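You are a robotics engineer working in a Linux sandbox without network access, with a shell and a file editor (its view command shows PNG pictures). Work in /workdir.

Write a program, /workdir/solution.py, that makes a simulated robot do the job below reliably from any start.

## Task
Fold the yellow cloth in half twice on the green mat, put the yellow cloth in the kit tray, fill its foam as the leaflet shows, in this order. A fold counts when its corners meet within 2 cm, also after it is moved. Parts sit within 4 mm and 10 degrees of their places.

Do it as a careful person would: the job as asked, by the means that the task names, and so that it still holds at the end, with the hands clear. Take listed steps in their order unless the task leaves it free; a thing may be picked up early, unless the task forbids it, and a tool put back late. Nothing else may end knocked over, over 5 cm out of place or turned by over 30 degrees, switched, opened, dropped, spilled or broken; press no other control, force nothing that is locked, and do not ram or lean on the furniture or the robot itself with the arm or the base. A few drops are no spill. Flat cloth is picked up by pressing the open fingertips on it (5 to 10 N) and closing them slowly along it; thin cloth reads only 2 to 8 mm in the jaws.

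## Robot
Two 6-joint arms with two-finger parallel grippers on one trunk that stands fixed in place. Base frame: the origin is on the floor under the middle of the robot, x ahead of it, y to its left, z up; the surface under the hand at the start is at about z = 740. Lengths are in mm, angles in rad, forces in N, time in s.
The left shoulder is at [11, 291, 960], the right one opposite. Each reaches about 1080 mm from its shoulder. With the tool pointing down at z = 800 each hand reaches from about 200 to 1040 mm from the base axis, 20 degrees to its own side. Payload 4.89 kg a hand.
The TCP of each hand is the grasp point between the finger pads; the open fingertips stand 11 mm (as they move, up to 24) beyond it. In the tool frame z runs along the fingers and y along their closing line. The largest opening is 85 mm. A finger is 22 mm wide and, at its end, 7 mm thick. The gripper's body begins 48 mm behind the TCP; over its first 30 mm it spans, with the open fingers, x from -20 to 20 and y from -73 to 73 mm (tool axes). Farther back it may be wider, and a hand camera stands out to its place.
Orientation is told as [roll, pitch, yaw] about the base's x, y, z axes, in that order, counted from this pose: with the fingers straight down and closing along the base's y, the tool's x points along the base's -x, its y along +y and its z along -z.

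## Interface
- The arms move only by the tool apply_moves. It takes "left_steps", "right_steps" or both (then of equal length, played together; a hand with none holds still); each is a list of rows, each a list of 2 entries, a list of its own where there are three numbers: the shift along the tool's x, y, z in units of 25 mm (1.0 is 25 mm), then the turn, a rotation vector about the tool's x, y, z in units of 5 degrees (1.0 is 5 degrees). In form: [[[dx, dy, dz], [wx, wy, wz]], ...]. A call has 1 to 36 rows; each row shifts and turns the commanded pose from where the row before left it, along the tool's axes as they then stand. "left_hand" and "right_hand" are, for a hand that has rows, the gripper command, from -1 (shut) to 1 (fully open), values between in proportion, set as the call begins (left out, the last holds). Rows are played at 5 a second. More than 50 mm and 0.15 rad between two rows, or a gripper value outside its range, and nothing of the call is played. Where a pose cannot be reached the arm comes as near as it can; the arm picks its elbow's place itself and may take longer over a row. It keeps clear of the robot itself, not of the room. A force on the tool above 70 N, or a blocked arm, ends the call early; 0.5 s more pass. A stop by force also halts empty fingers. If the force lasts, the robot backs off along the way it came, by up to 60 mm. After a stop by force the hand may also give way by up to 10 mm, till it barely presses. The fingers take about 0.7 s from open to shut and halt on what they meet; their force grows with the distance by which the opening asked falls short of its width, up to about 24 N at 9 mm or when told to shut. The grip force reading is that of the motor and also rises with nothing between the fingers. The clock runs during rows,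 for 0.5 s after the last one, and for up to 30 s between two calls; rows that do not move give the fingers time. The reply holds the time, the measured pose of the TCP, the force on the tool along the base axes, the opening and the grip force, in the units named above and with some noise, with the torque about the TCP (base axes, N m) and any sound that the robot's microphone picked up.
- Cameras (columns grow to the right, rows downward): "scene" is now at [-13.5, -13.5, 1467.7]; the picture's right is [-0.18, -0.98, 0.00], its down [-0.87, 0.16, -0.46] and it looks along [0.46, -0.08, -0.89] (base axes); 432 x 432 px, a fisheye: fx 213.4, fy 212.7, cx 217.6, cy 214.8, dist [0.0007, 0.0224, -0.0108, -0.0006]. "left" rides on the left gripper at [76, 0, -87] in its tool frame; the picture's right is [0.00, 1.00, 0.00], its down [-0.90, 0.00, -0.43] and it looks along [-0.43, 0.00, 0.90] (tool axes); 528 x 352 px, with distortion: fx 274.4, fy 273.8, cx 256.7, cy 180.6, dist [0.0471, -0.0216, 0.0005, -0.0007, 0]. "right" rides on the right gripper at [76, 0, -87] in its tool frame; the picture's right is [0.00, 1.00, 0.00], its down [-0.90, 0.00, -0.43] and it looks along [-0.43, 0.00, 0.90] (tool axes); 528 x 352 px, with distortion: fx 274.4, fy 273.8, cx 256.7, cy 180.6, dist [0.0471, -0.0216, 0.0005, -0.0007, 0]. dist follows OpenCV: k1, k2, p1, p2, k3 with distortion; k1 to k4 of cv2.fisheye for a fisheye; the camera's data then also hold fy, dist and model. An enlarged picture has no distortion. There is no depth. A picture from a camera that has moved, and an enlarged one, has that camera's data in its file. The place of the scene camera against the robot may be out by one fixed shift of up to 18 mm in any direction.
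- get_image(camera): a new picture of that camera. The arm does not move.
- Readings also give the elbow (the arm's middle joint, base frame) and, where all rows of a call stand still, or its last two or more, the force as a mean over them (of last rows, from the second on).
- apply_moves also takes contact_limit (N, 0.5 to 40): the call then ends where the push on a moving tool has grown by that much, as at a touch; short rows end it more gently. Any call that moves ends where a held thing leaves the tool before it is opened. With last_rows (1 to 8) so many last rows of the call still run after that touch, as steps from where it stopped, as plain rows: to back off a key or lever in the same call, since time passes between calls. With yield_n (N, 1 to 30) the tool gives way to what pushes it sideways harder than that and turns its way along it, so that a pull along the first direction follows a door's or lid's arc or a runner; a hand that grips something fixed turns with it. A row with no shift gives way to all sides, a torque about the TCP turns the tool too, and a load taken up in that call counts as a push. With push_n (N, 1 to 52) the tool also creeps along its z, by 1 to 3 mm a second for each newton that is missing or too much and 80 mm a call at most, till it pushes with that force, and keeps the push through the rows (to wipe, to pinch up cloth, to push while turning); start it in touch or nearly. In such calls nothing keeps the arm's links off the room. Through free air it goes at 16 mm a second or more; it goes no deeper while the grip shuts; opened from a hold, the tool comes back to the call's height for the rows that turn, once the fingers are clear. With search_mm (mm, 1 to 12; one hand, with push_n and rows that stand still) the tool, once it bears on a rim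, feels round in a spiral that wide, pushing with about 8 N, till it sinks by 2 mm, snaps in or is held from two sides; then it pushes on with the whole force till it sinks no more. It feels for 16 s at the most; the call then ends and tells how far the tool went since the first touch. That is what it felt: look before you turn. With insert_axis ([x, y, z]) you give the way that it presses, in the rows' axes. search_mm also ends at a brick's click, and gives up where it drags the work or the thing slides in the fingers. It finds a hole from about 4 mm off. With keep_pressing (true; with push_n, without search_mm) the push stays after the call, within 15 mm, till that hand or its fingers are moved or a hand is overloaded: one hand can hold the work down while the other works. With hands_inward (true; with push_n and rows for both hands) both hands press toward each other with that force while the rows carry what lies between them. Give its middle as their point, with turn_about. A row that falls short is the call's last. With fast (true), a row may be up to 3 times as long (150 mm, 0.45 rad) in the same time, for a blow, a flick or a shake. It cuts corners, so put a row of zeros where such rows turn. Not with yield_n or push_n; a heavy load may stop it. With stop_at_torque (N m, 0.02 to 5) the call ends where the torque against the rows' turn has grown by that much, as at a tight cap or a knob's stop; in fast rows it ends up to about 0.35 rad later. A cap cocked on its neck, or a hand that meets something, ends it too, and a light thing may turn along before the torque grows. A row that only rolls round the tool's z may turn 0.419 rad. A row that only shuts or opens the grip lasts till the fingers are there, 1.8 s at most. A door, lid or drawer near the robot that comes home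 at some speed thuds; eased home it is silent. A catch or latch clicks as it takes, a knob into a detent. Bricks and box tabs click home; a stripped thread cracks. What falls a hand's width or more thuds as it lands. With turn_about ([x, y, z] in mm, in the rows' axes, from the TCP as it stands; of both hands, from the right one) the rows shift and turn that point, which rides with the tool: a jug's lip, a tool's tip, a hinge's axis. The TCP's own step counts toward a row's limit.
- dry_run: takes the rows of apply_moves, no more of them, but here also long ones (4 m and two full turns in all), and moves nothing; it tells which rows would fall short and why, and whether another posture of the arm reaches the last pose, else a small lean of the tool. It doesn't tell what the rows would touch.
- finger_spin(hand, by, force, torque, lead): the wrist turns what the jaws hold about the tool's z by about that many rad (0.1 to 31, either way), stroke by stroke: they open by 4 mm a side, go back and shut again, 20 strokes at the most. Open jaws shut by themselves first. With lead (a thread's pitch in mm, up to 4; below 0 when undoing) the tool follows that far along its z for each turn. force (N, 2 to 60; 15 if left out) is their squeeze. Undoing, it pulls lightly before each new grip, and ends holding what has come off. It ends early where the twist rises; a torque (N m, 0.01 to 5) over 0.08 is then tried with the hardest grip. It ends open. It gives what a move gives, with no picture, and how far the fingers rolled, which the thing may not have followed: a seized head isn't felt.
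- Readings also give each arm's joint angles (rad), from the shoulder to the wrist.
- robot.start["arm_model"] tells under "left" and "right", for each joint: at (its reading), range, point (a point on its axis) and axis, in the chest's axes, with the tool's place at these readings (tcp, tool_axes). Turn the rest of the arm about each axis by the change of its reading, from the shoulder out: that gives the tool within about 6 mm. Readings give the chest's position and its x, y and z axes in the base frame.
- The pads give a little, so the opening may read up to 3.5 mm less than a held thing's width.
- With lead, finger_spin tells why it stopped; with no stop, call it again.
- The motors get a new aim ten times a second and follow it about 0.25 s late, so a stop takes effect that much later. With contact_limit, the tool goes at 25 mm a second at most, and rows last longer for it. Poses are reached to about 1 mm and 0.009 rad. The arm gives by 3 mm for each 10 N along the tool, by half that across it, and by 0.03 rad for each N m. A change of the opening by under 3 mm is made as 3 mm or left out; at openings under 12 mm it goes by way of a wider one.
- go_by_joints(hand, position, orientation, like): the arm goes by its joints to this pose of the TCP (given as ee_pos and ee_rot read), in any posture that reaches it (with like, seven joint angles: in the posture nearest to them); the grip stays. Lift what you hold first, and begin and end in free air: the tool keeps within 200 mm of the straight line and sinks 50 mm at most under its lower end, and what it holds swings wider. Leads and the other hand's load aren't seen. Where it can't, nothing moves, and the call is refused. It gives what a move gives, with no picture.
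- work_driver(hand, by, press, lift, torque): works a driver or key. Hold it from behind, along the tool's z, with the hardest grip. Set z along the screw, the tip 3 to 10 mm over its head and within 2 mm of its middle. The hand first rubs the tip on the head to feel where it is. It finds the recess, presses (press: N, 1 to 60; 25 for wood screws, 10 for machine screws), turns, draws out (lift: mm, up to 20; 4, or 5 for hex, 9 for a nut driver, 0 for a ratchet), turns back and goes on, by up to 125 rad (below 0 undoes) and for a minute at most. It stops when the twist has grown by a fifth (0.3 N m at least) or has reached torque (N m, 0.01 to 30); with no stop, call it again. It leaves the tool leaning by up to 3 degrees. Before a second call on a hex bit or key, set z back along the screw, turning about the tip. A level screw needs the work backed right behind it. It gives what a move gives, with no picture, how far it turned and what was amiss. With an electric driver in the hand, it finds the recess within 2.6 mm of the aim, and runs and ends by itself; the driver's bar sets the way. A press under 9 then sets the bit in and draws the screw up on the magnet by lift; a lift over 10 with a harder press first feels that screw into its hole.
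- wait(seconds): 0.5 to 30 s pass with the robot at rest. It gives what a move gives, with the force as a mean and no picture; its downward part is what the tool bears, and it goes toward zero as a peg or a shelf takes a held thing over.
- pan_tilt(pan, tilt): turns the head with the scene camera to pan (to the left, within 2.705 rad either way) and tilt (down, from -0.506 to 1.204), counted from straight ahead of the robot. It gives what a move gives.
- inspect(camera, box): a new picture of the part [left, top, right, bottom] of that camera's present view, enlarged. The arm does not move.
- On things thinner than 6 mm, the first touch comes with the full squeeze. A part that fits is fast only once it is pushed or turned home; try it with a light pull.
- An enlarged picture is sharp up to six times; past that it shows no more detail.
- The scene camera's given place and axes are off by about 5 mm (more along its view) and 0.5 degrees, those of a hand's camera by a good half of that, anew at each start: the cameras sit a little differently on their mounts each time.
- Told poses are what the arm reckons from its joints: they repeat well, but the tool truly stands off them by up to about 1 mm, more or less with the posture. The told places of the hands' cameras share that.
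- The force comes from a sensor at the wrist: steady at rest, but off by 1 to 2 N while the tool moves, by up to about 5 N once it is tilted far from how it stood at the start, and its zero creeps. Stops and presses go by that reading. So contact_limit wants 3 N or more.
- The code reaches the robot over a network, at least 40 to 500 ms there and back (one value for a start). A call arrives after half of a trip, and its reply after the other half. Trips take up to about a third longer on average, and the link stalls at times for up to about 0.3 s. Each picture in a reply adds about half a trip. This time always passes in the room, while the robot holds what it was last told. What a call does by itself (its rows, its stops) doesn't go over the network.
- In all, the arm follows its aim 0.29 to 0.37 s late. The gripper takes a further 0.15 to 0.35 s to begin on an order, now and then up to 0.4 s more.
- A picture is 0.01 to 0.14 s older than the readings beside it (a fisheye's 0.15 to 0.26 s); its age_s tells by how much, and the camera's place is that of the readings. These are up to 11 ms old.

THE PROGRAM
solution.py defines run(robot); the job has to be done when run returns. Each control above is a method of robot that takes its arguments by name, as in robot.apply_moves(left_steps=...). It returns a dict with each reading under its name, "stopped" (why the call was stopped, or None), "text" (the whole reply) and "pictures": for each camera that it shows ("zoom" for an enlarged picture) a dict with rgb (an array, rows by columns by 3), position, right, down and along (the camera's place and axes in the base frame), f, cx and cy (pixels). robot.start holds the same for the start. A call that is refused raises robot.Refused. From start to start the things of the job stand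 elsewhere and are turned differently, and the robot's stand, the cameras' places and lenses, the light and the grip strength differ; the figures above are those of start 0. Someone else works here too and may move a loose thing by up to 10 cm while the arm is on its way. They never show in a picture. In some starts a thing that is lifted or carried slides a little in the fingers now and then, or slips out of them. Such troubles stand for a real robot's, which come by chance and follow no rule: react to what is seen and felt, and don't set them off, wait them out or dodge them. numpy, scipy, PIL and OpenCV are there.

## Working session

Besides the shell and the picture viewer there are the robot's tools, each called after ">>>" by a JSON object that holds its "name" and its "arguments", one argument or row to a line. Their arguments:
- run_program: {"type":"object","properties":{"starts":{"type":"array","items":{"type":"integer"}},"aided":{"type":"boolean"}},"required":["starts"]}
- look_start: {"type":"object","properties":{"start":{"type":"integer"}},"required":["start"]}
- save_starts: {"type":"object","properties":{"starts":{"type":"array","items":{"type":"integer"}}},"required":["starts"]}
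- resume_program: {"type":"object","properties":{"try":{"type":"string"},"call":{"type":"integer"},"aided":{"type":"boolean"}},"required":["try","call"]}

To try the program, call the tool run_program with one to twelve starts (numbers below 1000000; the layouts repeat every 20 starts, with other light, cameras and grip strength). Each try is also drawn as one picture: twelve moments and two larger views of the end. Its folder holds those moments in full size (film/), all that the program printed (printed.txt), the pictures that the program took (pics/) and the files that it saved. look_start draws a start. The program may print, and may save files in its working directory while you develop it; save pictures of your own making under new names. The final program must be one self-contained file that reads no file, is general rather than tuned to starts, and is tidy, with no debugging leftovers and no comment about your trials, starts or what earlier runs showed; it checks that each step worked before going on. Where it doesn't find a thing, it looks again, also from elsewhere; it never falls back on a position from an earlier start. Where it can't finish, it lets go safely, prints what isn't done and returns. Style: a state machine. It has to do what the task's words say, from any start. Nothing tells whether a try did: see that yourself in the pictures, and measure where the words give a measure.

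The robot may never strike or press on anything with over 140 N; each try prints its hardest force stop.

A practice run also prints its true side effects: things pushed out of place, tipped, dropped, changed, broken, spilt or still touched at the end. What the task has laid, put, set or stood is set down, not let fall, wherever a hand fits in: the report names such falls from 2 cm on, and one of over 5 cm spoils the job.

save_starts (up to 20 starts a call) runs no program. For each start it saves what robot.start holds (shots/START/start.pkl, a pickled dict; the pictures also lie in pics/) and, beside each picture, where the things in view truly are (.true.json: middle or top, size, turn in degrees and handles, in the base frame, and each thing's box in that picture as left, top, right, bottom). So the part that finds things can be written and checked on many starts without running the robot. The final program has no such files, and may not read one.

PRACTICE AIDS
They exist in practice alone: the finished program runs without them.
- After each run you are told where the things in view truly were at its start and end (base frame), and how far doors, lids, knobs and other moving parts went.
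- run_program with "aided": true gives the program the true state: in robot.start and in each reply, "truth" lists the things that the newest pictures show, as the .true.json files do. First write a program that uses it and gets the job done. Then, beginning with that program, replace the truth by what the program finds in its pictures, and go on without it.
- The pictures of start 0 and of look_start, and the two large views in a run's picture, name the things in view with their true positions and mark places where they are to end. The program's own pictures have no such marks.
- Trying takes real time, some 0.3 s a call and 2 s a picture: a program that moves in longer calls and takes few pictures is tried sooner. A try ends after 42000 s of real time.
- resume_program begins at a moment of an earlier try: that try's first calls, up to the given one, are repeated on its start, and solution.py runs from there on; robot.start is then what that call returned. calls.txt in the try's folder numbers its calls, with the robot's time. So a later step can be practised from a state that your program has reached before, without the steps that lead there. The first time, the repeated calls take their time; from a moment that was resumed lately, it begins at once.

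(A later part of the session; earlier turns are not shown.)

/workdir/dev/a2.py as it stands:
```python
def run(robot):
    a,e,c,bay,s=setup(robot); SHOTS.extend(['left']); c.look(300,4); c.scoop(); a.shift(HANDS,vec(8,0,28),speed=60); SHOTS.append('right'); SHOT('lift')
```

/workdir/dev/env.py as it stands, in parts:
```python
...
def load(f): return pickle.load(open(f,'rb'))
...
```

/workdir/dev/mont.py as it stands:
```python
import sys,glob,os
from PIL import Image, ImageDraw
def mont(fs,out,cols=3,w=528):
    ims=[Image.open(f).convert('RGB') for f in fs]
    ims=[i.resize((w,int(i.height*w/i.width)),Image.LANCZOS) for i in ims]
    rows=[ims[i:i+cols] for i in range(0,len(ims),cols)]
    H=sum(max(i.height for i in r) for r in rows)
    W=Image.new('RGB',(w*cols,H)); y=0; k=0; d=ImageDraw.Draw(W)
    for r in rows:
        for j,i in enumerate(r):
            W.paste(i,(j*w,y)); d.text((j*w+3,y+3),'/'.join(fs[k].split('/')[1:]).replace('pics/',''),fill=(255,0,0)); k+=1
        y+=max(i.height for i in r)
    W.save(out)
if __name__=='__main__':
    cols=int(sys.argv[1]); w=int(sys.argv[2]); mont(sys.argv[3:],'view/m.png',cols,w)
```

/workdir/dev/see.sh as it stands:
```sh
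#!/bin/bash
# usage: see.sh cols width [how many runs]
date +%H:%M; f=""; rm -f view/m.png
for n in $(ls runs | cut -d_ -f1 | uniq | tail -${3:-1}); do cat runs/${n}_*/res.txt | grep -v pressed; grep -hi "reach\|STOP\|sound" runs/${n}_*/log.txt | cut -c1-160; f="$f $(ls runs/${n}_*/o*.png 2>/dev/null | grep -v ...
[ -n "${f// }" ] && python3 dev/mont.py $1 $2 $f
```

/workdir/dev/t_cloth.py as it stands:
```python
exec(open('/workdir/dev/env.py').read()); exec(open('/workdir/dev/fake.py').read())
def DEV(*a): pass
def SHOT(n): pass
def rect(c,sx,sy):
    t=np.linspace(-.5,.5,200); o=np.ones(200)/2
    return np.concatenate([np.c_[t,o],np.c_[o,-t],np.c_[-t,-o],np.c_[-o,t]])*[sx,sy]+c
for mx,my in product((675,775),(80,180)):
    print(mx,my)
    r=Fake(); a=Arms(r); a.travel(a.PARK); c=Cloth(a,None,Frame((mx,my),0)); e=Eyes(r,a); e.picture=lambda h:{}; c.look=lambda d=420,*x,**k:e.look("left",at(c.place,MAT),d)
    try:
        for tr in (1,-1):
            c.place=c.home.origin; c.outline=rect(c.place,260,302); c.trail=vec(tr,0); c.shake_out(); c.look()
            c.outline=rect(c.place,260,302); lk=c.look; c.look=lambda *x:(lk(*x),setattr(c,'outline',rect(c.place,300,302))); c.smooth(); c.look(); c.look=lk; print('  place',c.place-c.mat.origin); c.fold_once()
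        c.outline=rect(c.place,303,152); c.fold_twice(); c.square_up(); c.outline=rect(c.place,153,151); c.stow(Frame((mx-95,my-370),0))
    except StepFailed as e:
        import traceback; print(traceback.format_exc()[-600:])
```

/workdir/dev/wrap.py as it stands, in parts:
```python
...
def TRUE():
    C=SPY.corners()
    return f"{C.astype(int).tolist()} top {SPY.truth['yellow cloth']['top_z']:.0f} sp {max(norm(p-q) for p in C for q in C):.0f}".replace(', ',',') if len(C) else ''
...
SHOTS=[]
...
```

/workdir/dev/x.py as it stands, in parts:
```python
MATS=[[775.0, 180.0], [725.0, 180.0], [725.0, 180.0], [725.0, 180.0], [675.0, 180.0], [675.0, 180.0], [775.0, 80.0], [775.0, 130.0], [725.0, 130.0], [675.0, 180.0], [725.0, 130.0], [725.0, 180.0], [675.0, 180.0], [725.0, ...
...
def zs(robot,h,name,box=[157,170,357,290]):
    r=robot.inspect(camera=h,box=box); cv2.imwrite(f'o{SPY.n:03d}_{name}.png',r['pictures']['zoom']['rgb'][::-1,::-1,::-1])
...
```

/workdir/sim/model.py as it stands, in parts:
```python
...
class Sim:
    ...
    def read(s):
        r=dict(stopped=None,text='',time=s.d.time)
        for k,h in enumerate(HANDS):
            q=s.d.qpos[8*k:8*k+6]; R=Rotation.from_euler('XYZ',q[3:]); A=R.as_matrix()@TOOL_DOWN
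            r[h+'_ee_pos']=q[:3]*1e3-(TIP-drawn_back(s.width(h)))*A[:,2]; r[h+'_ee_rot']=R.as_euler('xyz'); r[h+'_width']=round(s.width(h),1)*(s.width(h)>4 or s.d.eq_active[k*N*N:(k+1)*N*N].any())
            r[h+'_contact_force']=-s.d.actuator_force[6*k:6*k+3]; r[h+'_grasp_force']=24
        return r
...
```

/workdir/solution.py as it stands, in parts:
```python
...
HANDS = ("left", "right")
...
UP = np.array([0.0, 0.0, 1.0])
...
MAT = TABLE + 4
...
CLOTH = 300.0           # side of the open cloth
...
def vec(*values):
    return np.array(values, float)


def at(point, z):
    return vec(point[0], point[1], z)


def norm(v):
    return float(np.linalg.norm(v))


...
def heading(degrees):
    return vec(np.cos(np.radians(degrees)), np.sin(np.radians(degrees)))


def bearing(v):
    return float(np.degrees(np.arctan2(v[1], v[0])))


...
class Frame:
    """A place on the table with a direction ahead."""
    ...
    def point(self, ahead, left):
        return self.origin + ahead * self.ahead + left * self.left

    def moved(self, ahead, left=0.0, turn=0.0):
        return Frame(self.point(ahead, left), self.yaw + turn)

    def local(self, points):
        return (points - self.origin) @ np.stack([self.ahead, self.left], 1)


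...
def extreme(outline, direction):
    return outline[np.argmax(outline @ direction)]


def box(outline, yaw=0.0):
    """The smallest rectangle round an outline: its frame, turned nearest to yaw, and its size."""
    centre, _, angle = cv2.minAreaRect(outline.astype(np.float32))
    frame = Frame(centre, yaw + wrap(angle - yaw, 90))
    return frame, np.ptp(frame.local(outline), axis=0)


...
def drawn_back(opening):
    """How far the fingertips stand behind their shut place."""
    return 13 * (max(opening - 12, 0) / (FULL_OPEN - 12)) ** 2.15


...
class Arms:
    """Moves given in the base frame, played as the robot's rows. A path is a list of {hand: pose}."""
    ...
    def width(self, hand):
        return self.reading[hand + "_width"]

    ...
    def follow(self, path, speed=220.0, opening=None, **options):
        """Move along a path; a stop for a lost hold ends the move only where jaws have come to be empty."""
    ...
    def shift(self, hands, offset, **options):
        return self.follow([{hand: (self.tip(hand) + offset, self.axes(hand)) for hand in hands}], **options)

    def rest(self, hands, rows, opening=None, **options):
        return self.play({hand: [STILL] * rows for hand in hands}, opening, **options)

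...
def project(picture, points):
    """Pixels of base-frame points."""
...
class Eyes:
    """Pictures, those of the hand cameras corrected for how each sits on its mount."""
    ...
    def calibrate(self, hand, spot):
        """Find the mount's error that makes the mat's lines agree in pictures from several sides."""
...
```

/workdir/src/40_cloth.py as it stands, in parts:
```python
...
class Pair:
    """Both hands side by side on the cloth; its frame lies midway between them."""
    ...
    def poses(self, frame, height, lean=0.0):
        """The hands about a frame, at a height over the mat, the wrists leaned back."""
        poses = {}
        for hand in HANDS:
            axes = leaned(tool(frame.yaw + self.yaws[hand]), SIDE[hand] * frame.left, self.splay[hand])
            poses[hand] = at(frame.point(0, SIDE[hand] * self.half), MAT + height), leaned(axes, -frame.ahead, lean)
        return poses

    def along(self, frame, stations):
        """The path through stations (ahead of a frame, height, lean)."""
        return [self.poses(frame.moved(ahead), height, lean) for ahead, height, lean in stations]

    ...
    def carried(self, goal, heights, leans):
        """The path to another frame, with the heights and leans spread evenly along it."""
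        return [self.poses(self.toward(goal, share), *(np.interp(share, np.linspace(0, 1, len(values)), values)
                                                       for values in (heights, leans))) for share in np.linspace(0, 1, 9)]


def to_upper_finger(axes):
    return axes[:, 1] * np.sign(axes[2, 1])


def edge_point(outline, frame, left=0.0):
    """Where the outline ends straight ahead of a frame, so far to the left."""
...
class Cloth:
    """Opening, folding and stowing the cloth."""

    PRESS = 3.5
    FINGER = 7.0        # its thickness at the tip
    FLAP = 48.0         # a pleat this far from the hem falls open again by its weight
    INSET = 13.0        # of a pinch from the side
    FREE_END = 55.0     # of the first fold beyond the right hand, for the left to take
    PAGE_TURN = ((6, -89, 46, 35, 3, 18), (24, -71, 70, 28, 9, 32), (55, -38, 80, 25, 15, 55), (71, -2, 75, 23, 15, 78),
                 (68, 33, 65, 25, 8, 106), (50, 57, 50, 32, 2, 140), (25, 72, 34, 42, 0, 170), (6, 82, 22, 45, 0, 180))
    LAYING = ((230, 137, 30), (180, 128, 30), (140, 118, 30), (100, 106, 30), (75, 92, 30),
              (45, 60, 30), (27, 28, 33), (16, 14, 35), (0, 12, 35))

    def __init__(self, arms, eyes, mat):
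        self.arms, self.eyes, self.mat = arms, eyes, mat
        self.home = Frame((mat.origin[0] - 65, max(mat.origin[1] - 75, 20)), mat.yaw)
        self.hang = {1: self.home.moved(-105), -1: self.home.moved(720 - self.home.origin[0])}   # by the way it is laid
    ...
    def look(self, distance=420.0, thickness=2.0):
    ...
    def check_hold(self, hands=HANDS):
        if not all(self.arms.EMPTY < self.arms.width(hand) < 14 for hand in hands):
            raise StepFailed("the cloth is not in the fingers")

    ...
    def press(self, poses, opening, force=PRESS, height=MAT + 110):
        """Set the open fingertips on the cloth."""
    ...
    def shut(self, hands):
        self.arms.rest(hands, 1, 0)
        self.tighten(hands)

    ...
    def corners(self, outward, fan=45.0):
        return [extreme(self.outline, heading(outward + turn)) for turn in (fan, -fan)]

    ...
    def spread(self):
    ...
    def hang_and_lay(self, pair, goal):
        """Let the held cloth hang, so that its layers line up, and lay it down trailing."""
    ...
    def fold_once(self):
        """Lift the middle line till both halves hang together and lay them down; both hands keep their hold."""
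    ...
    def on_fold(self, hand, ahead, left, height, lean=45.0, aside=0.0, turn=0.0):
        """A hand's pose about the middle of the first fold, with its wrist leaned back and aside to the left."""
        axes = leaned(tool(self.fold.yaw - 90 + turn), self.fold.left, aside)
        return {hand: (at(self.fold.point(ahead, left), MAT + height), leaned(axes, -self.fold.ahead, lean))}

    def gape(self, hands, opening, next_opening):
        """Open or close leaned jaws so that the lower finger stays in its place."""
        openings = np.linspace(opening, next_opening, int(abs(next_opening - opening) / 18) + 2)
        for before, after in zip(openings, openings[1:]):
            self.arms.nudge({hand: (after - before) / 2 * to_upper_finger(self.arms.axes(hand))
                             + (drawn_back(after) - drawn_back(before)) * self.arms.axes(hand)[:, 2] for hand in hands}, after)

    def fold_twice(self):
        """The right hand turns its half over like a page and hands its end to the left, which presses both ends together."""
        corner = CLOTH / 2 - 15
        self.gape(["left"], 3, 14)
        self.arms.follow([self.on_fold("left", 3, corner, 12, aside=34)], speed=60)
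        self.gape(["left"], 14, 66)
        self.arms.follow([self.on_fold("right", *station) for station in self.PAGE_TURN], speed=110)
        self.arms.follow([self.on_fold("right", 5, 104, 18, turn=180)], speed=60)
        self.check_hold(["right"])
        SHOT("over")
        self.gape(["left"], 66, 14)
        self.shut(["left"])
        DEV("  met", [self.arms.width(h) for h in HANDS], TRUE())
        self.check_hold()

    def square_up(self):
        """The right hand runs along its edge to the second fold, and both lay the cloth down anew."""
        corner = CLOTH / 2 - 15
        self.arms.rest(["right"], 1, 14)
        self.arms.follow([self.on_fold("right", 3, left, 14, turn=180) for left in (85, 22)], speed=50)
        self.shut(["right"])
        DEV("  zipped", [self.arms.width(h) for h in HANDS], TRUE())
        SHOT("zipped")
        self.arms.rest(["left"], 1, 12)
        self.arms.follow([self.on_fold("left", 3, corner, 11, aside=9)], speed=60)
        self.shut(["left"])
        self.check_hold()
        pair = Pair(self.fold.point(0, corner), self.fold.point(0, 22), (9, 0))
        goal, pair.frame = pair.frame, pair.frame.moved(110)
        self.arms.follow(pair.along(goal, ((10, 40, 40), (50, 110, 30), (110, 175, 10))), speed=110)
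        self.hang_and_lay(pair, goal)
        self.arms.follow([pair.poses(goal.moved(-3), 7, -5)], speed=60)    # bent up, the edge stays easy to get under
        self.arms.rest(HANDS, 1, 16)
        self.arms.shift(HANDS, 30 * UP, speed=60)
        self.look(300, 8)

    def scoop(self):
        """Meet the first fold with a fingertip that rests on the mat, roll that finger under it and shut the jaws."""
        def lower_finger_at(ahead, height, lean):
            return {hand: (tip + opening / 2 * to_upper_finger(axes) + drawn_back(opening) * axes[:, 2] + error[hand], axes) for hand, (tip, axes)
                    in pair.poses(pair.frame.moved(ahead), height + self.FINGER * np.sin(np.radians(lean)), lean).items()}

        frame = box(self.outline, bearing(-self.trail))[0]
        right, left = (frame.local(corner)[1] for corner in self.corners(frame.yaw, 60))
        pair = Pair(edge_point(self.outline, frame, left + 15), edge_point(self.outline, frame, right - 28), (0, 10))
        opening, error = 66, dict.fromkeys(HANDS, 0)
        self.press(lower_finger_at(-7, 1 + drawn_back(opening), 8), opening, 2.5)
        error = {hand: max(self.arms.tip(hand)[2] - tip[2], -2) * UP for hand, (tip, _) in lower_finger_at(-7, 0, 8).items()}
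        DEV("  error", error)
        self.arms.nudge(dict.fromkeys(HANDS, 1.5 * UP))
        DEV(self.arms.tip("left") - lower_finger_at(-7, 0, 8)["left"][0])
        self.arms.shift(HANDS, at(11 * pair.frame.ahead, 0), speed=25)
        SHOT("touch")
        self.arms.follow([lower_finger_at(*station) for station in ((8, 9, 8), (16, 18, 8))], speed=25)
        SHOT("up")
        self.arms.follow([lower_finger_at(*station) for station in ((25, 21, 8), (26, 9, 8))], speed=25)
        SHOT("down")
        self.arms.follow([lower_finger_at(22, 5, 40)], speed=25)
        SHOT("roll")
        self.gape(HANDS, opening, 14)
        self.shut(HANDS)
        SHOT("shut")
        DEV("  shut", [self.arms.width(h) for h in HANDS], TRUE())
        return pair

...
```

View /workdir/view/m.png

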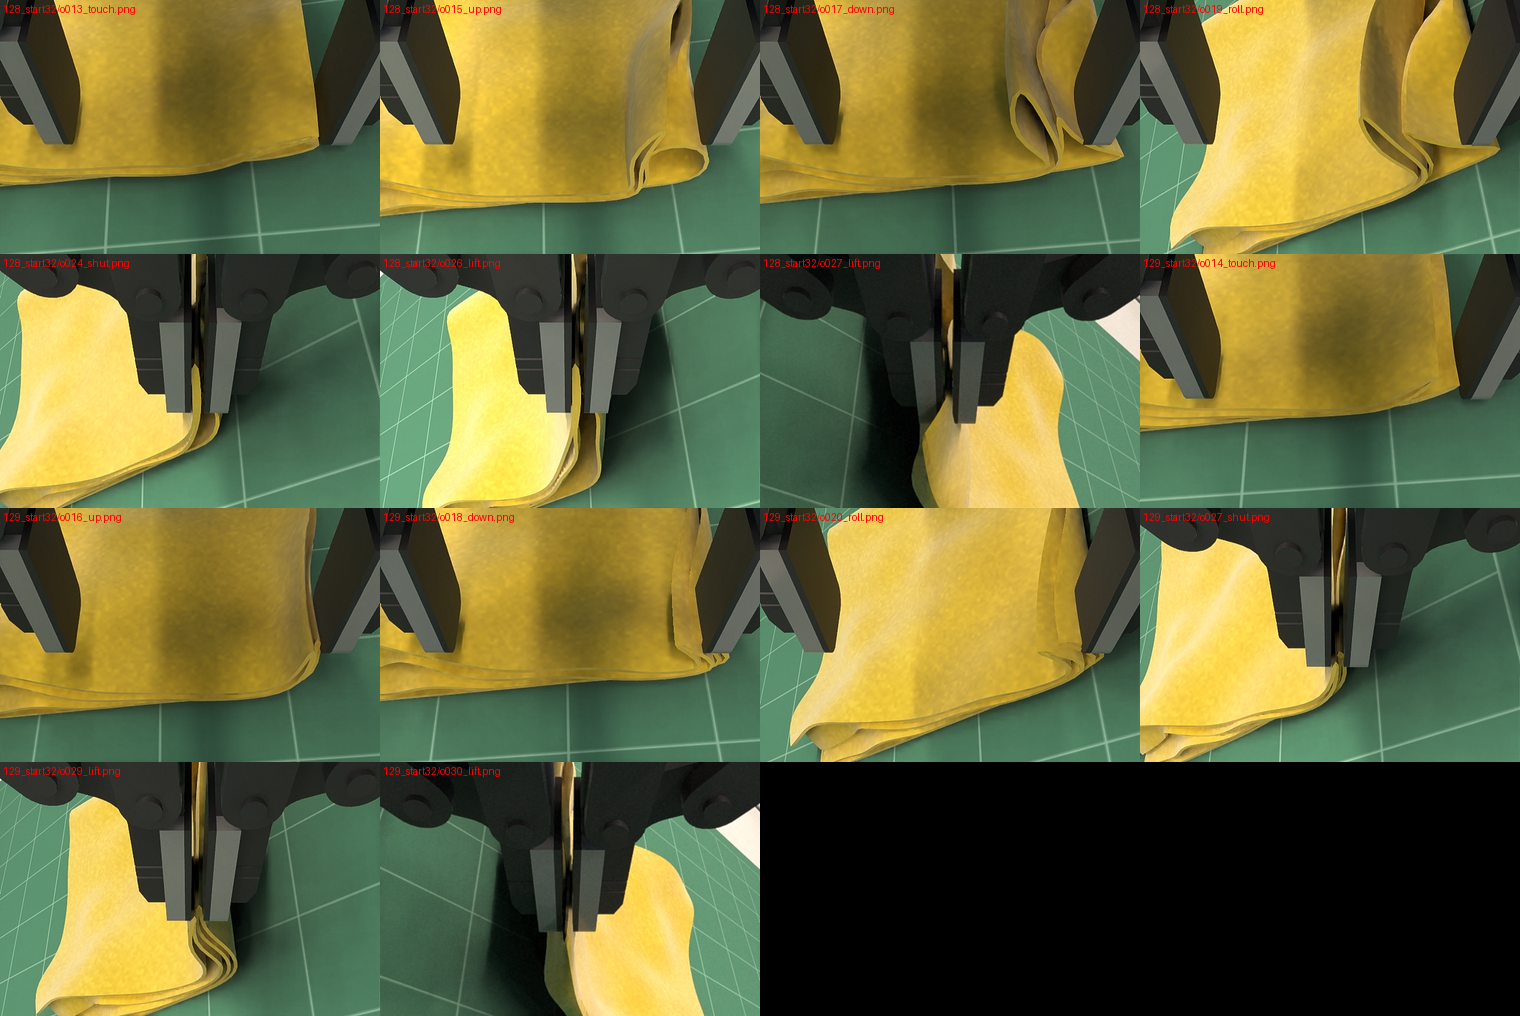

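```bash
cd /workdir; python3 - <<'E'
p='src/40_cloth.py'; s=open(p).read()
old=s[s.index("        self.arms.follow([lower_finger_at(*station) for station in ((8, 9, 8)"):s.index("        self.gape(HANDS, opening, 14)")]
new='''        self.arms.follow([lower_finger_at(*station) for station in ((7, 6, 22), (11, 11, 50))], speed=25)
        SHOT("up")
        self.arms.follow([lower_finger_at(20, 2.5, 50)], speed=60)
        SHOT("in")
'''
s=s.replace(old,new)
open(p,'w').write(s)
E
python3 dev/t_cloth.py | grep -v "place\|stow"; cat src/*.py dev/x.py dev/a2.py dev/wrap.py > solution.py
```

```text
675 80
675 180
775 80
775 180
```

>>> {"name": "resume_program", "arguments": {
  "try": "127_start32",
  "call": 117,
  "aided": true
}}

```text
start 32: the program ran to its end; ended at 298 s after 28 calls; force stops 0; side effects: microfibre is still touched; picture: runs/130_start32/film.png
truly, at the start (base frame, mm): yellow cloth middle [701.0, 238.0, 763.0], its own corners [[696.0, 281.0, 745.0], [611.0, 266.0, 745.0], [772.0, 154.0, 745.0], [843.0, 282.0, 746.0]], 33% lying open; green mat top [675.0, 180.0, 744.0], turned 90.0 degrees; kit tray top [580.0, -190.0, 744.0], turned -90.0 degrees; blue spray bottle middle [337.0, -281.0, 789.0], turned 79.0 degrees; red primer bottle middle [458.0, -436.0, 774.0], turned 142.0 degrees; green wax tube middle [650.0, -427.0, 780.0], turned 102.0 degrees; pocket squeegee middle [509.0, -345.0, 789.0], turned -90.0 degrees; felt block middle [695.0, -379.0, 770.0], turned -166.0 degrees; kit tray middle [630.0, -190.0, 755.0], turned -90.0 degrees; cleaning kit leaflet middle [902.0, -343.0, 873.0], turned -91.0 degrees
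truly, at the end (base frame, mm): yellow cloth middle [595.0, 188.0, 758.0], its own corners [[661.0, 259.0, 745.0], [663.0, 252.0, 760.0], [661.0, 247.0, 747.0], [659.0, 257.0, 747.0]], 24% lying open; green mat top [675.0, 180.0, 744.0], turned 90.0 degrees; kit tray middle [630.0, -190.0, 755.0], turned -90.0 degrees
```

>>> {"name": "resume_program", "arguments": {
  "try": "122_start32",
  "call": 117,
  "aided": true
}}

```text
start 32: the program ran to its end; ended at 295 s after 29 calls; force stops 0; side effects: microfibre is still touched; picture: runs/131_start32/film.png
truly, at the start (base frame, mm): yellow cloth middle [701.0, 238.0, 763.0], its own corners [[696.0, 281.0, 745.0], [611.0, 266.0, 745.0], [772.0, 154.0, 745.0], [843.0, 282.0, 746.0]], 33% lying open; green mat top [675.0, 180.0, 744.0], turned 90.0 degrees; kit tray top [580.0, -190.0, 744.0], turned -90.0 degrees; blue spray bottle middle [337.0, -281.0, 789.0], turned 79.0 degrees; red primer bottle middle [458.0, -436.0, 774.0], turned 142.0 degrees; green wax tube middle [650.0, -427.0, 780.0], turned 102.0 degrees; pocket squeegee middle [509.0, -345.0, 789.0], turned -90.0 degrees; felt block middle [695.0, -379.0, 770.0], turned -166.0 degrees; kit tray middle [630.0, -190.0, 755.0], turned -90.0 degrees; cleaning kit leaflet middle [902.0, -343.0, 873.0], turned -91.0 degrees
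truly, at the end (base frame, mm): yellow cloth middle [597.0, 187.0, 757.0], its own corners [[661.0, 259.0, 745.0], [668.0, 248.0, 758.0], [662.0, 248.0, 747.0], [659.0, 258.0, 747.0]], 23% lying open; green mat top [675.0, 180.0, 744.0], turned 90.0 degrees; kit tray middle [630.0, -190.0, 755.0], turned -90.0 degrees
```

```bash
cd /workdir && bash dev/see.sh 6 300 2
```

```text
01:48
5 look 23082 [157. 153.] -1.5 [[662,259,745],[661,253,761],[659,247,747],[658,258,747]] top 767 sp 17
11   error {'left': array([0. , 0. , 0.1]), 'right': array([0. , 0. , 1.8])}
12 [-0.1 -0.7  0.1]
25   shut [4.4, 2.9] [[662,259,745],[663,252,761],[661,247,747],[659,257,747]] top 770 sp 17
5 look 23202 [157. 153.] -1.5 [[661,259,745],[663,250,759],[659,248,747],[657,258,747]] top 767 sp 17
12   error {'left': array([-0. , -0. , -0.2]), 'right': array([0. , 0. , 1.8])}
13 [0.1 0.3 0.1]
26   shut [4.0, 2.9] [[661,259,745],[669,248,758],[663,248,747],[659,258,747]] top 768 sp 19
```

View /workdir/view/m.png

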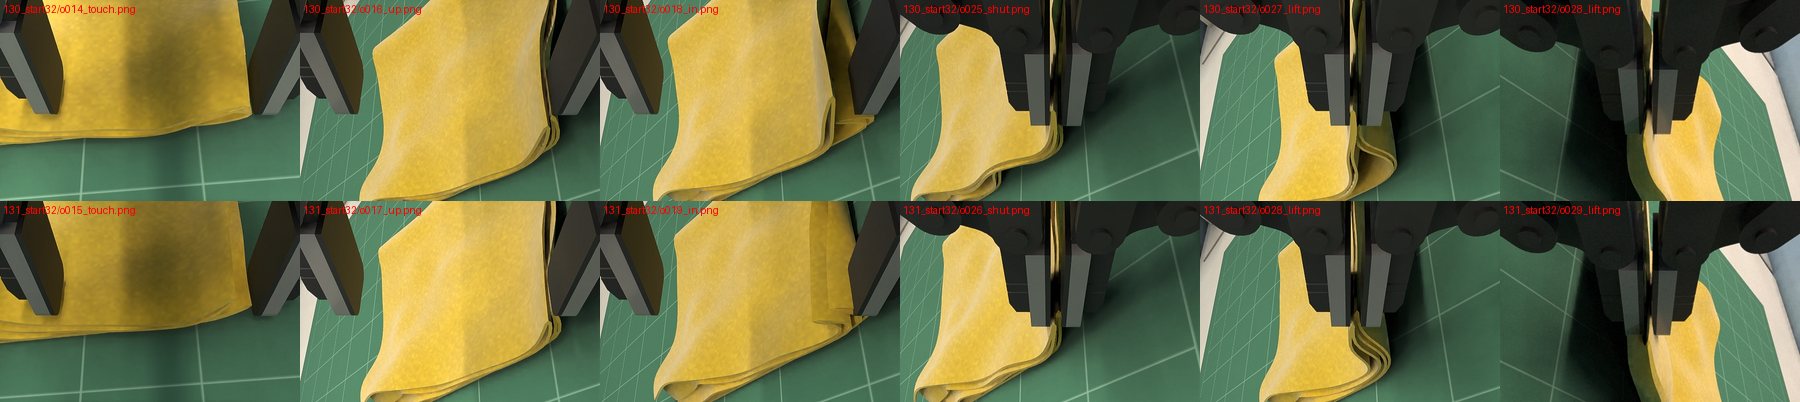

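```bash
cd /workdir && python3 - <<'E'
p='src/40_cloth.py'; s=open(p).read()
old=s[s.index("        self.arms.follow([lower_finger_at(*station) for station in ((7, 6, 22)"):s.index("        self.gape(HANDS, opening, 14)")]
new='''        self.arms.follow([lower_finger_at(*station) for station in ((7, 8, 8), (12.5, 13, 8))], speed=25)
        SHOT("up")
        self.arms.follow([lower_finger_at(12.5, 1.5, 8)], speed=25)
        SHOT("down")
        self.arms.follow([lower_finger_at(11, 1.5, 30)], speed=25)
        SHOT("roll")
'''
s=s.replace(old,new).replace('        SHOT("touch")\n','')
open(p,'w').write(s)
E
cat src/*.py dev/x.py dev/a2.py dev/wrap.py > solution.py
```

```text
(no output)
```

>>> {"name": "resume_program", "arguments": {
  "try": "127_start32",
  "call": 117,
  "aided": true
}}

```text
start 32: the program ran to its end; ended at 284 s after 26 calls; force stops 0; side effects: microfibre is still touched; picture: runs/132_start32/film.png
truly, at the start (base frame, mm): yellow cloth middle [701.0, 238.0, 763.0], its own corners [[696.0, 281.0, 745.0], [611.0, 266.0, 745.0], [772.0, 154.0, 745.0], [843.0, 282.0, 746.0]], 33% lying open; green mat top [675.0, 180.0, 744.0], turned 90.0 degrees; kit tray top [580.0, -190.0, 744.0], turned -90.0 degrees; blue spray bottle middle [337.0, -281.0, 789.0], turned 79.0 degrees; red primer bottle middle [458.0, -436.0, 774.0], turned 142.0 degrees; green wax tube middle [650.0, -427.0, 780.0], turned 102.0 degrees; pocket squeegee middle [509.0, -345.0, 789.0], turned -90.0 degrees; felt block middle [695.0, -379.0, 770.0], turned -166.0 degrees; kit tray middle [630.0, -190.0, 755.0], turned -90.0 degrees; cleaning kit leaflet middle [902.0, -343.0, 873.0], turned -91.0 degrees
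truly, at the end (base frame, mm): yellow cloth middle [593.0, 189.0, 756.0], its own corners [[662.0, 259.0, 745.0], [661.0, 253.0, 761.0], [659.0, 247.0, 747.0], [658.0, 258.0, 747.0]], 24% lying open; green mat top [675.0, 180.0, 744.0], turned 90.0 degrees; kit tray middle [630.0, -190.0, 755.0], turned -90.0 degrees
```

>>> {"name": "resume_program", "arguments": {
  "try": "122_start32",
  "call": 117,
  "aided": true
}}

```text
start 32: the program ran to its end; ended at 282 s after 26 calls; force stops 0; side effects: microfibre is still touched; picture: runs/133_start32/film.png
truly, at the start (base frame, mm): yellow cloth middle [701.0, 238.0, 763.0], its own corners [[696.0, 281.0, 745.0], [611.0, 266.0, 745.0], [772.0, 154.0, 745.0], [843.0, 282.0, 746.0]], 33% lying open; green mat top [675.0, 180.0, 744.0], turned 90.0 degrees; kit tray top [580.0, -190.0, 744.0], turned -90.0 degrees; blue spray bottle middle [337.0, -281.0, 789.0], turned 79.0 degrees; red primer bottle middle [458.0, -436.0, 774.0], turned 142.0 degrees; green wax tube middle [650.0, -427.0, 780.0], turned 102.0 degrees; pocket squeegee middle [509.0, -345.0, 789.0], turned -90.0 degrees; felt block middle [695.0, -379.0, 770.0], turned -166.0 degrees; kit tray middle [630.0, -190.0, 755.0], turned -90.0 degrees; cleaning kit leaflet middle [902.0, -343.0, 873.0], turned -91.0 degrees
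truly, at the end (base frame, mm): yellow cloth middle [593.0, 188.0, 756.0], its own corners [[661.0, 259.0, 745.0], [663.0, 250.0, 760.0], [659.0, 248.0, 747.0], [657.0, 258.0, 747.0]], 24% lying open; green mat top [675.0, 180.0, 744.0], turned 90.0 degrees; kit tray middle [630.0, -190.0, 755.0], turned -90.0 degrees
```

```bash
cd /workdir && bash dev/see.sh 6 300 2
```

```text
01:55
5 look 23066 [157. 153.] -1.5 [[662,259,745],[661,253,761],[659,247,747],[658,258,747]] top 767 sp 17
10   error {'left': array([-0. , -0. , -0.1]), 'right': array([0. , 0. , 1.7])}
11 [0.  0.6 1.1]
23   shut [3.5, 2.9] [[662,259,745],[661,253,761],[659,247,747],[658,258,747]] top 766 sp 17
5 look 23252 [157. 153.] -1.7 [[661,259,745],[663,250,759],[659,248,747],[657,258,747]] top 767 sp 17
10   error {'left': array([0. , 0. , 0.3]), 'right': array([0. , 0. , 1.8])}
11 [0.4 0.  0.9]
23   shut [3.5, 3.3] [[661,259,745],[663,250,760],[659,248,747],[657,258,747]] top 766 sp 18
```

View /workdir/view/m.png

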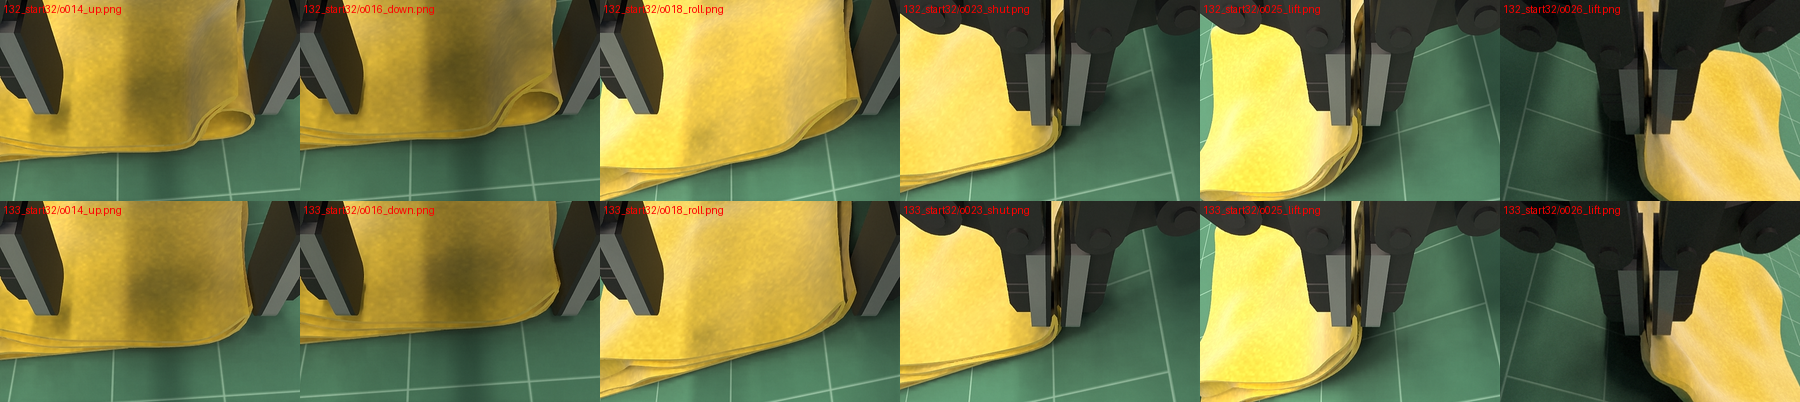

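```bash
cd /workdir; python3 - <<'E'
p='src/40_cloth.py'; s=open(p).read()
old=s[s.index("    def square_up(self"):]
new='''    def square_up(self):
        """The right hand runs along its edge to the second fold, and both lay the cloth down anew."""
        self.arms.rest(["right"], 1, 14)
        self.arms.follow([self.on_fold("right", 3, left, 14, turn=180) for left in (85, self.NEAR_HINGE)], speed=50)
        self.shut(["right"])
        self.regrip(self.on_fold("left", 3, self.CORNER, 11, aside=12))
        DEV("  zipped", [self.arms.width(h) for h in HANDS], TRUE())
        SHOT("zipped")
        pair = Pair(self.fold.point(0, self.CORNER), self.fold.point(0, self.NEAR_HINGE), (12, 0))
        goal, pair.frame = pair.frame, pair.frame.moved(110)
        self.arms.follow(pair.along(goal, ((10, 40, 40), (50, 110, 30), (110, 175, 10))), speed=110)
        self.hang_and_lay(pair, goal)

    def regrip(self, poses):
        self.arms.rest(poses, 1, 12)
        self.arms.follow([poses], speed=50)
        self.shut(poses)
        self.check_hold(poses)

    def leave(self):
        """Let the folded cloth go, with its held corner bent up a little, so that a finger gets under it again."""
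        self.arms.rest(["right"], 1, 14)
        self.arms.follow([self.on_fold("right", *station, 35, turn=180) for station in ((-2, 38, 14), (-25, 38, 45), (-40, -40, 70))], speed=60)
        self.regrip(self.on_fold("left", -5, self.CORNER, 11, 35))
        self.arms.follow([self.on_fold("left", 2, self.CORNER, 8, 0), self.on_fold("left", 6, self.CORNER, 7, -20)], speed=60)
        self.arms.rest(["left"], 1, 16)
        self.arms.shift(["left"], 30 * UP, speed=60)
        self.look(300, 4)

    def scoop(self):
        """Turn the first fold up with a fingertip of each hand, go down behind it and shut the jaws."""
        def lower_finger_at(ahead, height, lean=8.0):
            return {hand: (tip + opening / 2 * to_upper_finger(axes) + drawn_back(opening) * axes[:, 2] + error[hand] * UP, axes)
                    for hand, (tip, axes) in pair.poses(pair.frame.moved(ahead), height, lean).items()}

        frame = box(self.outline, bearing(-self.trail))[0]
        right, left = (frame.local(corner)[1] for corner in self.corners(frame.yaw, 60))
        pair = Pair(edge_point(self.outline, frame, left + 17), edge_point(self.outline, frame, right - 26), (0, 10))
        opening, error = 66, dict.fromkeys(HANDS, 0)
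        self.press(lower_finger_at(-7, 2 + drawn_back(opening)), opening, 2.5)
        error = {hand: max(self.arms.tip(hand)[2] - tip[2], -1) for hand, (tip, _) in lower_finger_at(-7, 1).items()}
        DEV("  error", error)
        self.arms.follow([lower_finger_at(-7, 2.5)])
        self.arms.follow([lower_finger_at(4, 2)], speed=25)
        self.arms.follow([lower_finger_at(7, 9), lower_finger_at(12.5, 14)], speed=25)
        self.arms.follow([lower_finger_at(12.5, 2.5)], speed=25)
        SHOT("down")
        self.arms.follow([lower_finger_at(11.5, 4, 24)], speed=25)
        self.gape(HANDS, opening, 14)
        self.shut(HANDS)
        SHOT("shut")
        DEV("  shut", [self.arms.width(h) for h in HANDS], TRUE())
        return pair

    def stow(self, bay):
        """Scoop the folded cloth up by its first fold and draw it over the foam into the tray."""
        pair = self.scoop()
        self.check_hold()
        lift = pair.poses(pair.frame.moved(30), 50, 30)
        pair.frame = pair.frame.moved(80)
        self.arms.follow([lift, *pair.carried(bay.moved(170), (175, 200, 200, 185), (20, 45))], speed=120)
        self.arms.rest(HANDS, 2)
        DEV("  hangs", [self.arms.width(h) for h in HANDS], TRUE())
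        self.arms.follow(pair.along(bay, ((170, 170, 45), (130, 160, 42), (95, 143, 38), (60, 112, 35), (-5, 52, 25),
                                          (-40, 25, 12), (-55, 11, 4), (-70, 10, 0))), speed=70)
        DEV("  laid", TRUE())
        self.arms.rest(HANDS, 1, 18)
        self.arms.shift(HANDS, 50 * UP, speed=60)
        self.place, self.trail = bay.origin, bay.ahead
        self.look(300, 4)


'''
s=s.replace(old,new).replace("    FINGER = 7.0        # its thickness at the tip\n","")
s=s.replace("        corner = CLOTH / 2 - 15\n","").replace('self.on_fold("left", 3, corner, 12, aside=34)','self.on_fold("left", 3, self.CORNER, 12, aside=34)')
s=s.replace("    PAGE_TURN =","    CORNER, NEAR_HINGE = 135.0, 26.0    # where the hands hold the first fold, from the second\n    PAGE_TURN =")
open(p,'w').write(s)
E
python3 dev/t_cloth.py | grep -v "place"
cat > dev/j2.py <<'E'
def run(robot):
    arms=Arms(robot); eyes=Eyes(robot,arms); s=int(_os.getcwd().split('start')[-1]); SHOTS.append('left')
    import glob
    m=vec(*MATS[s%20]); bay=m-[95,370]
    f=sorted(glob.glob(f'/workdir/runs/*_start{s}/mount.pkl'))
    if f: eyes.mount=_pickle.load(open(f[-1],'rb'))
    else: eyes.calibrate('left',m+vec(-90,-50)); _pickle.dump(eyes.mount,open('mount.pkl','wb'))
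    c=Cloth(arms,eyes,Frame(m,0))
    def apart(k): C=SPY.corners(); return max(sorted(norm(p-q) for q in C)[k] for p in C)
    def corner():
        q=at(extreme(c.outline,heading(45)),MAT+5); p=eyes.look('left',q,230,-60,35); x,y=project(p,q)
        zs(robot,'left','corner',[int(x-54),int(y-36),int(x+54),int(y+36)])
    c.spread(); c.fold_once(); DEV('FOLD1',apart(1))
    c.fold_twice(); c.square_up(); c.leave(); DEV('FOLD2',apart(3)); corner()
    if apart(3)>40: return
    c.stow(Frame(bay,0)); DEV('STOW',apart(3)); corner()
E
cat src/*.py dev/x.py dev/j2.py dev/wrap.py > solution.py
```

```text
675 80
675 180
775 80
775 180
```

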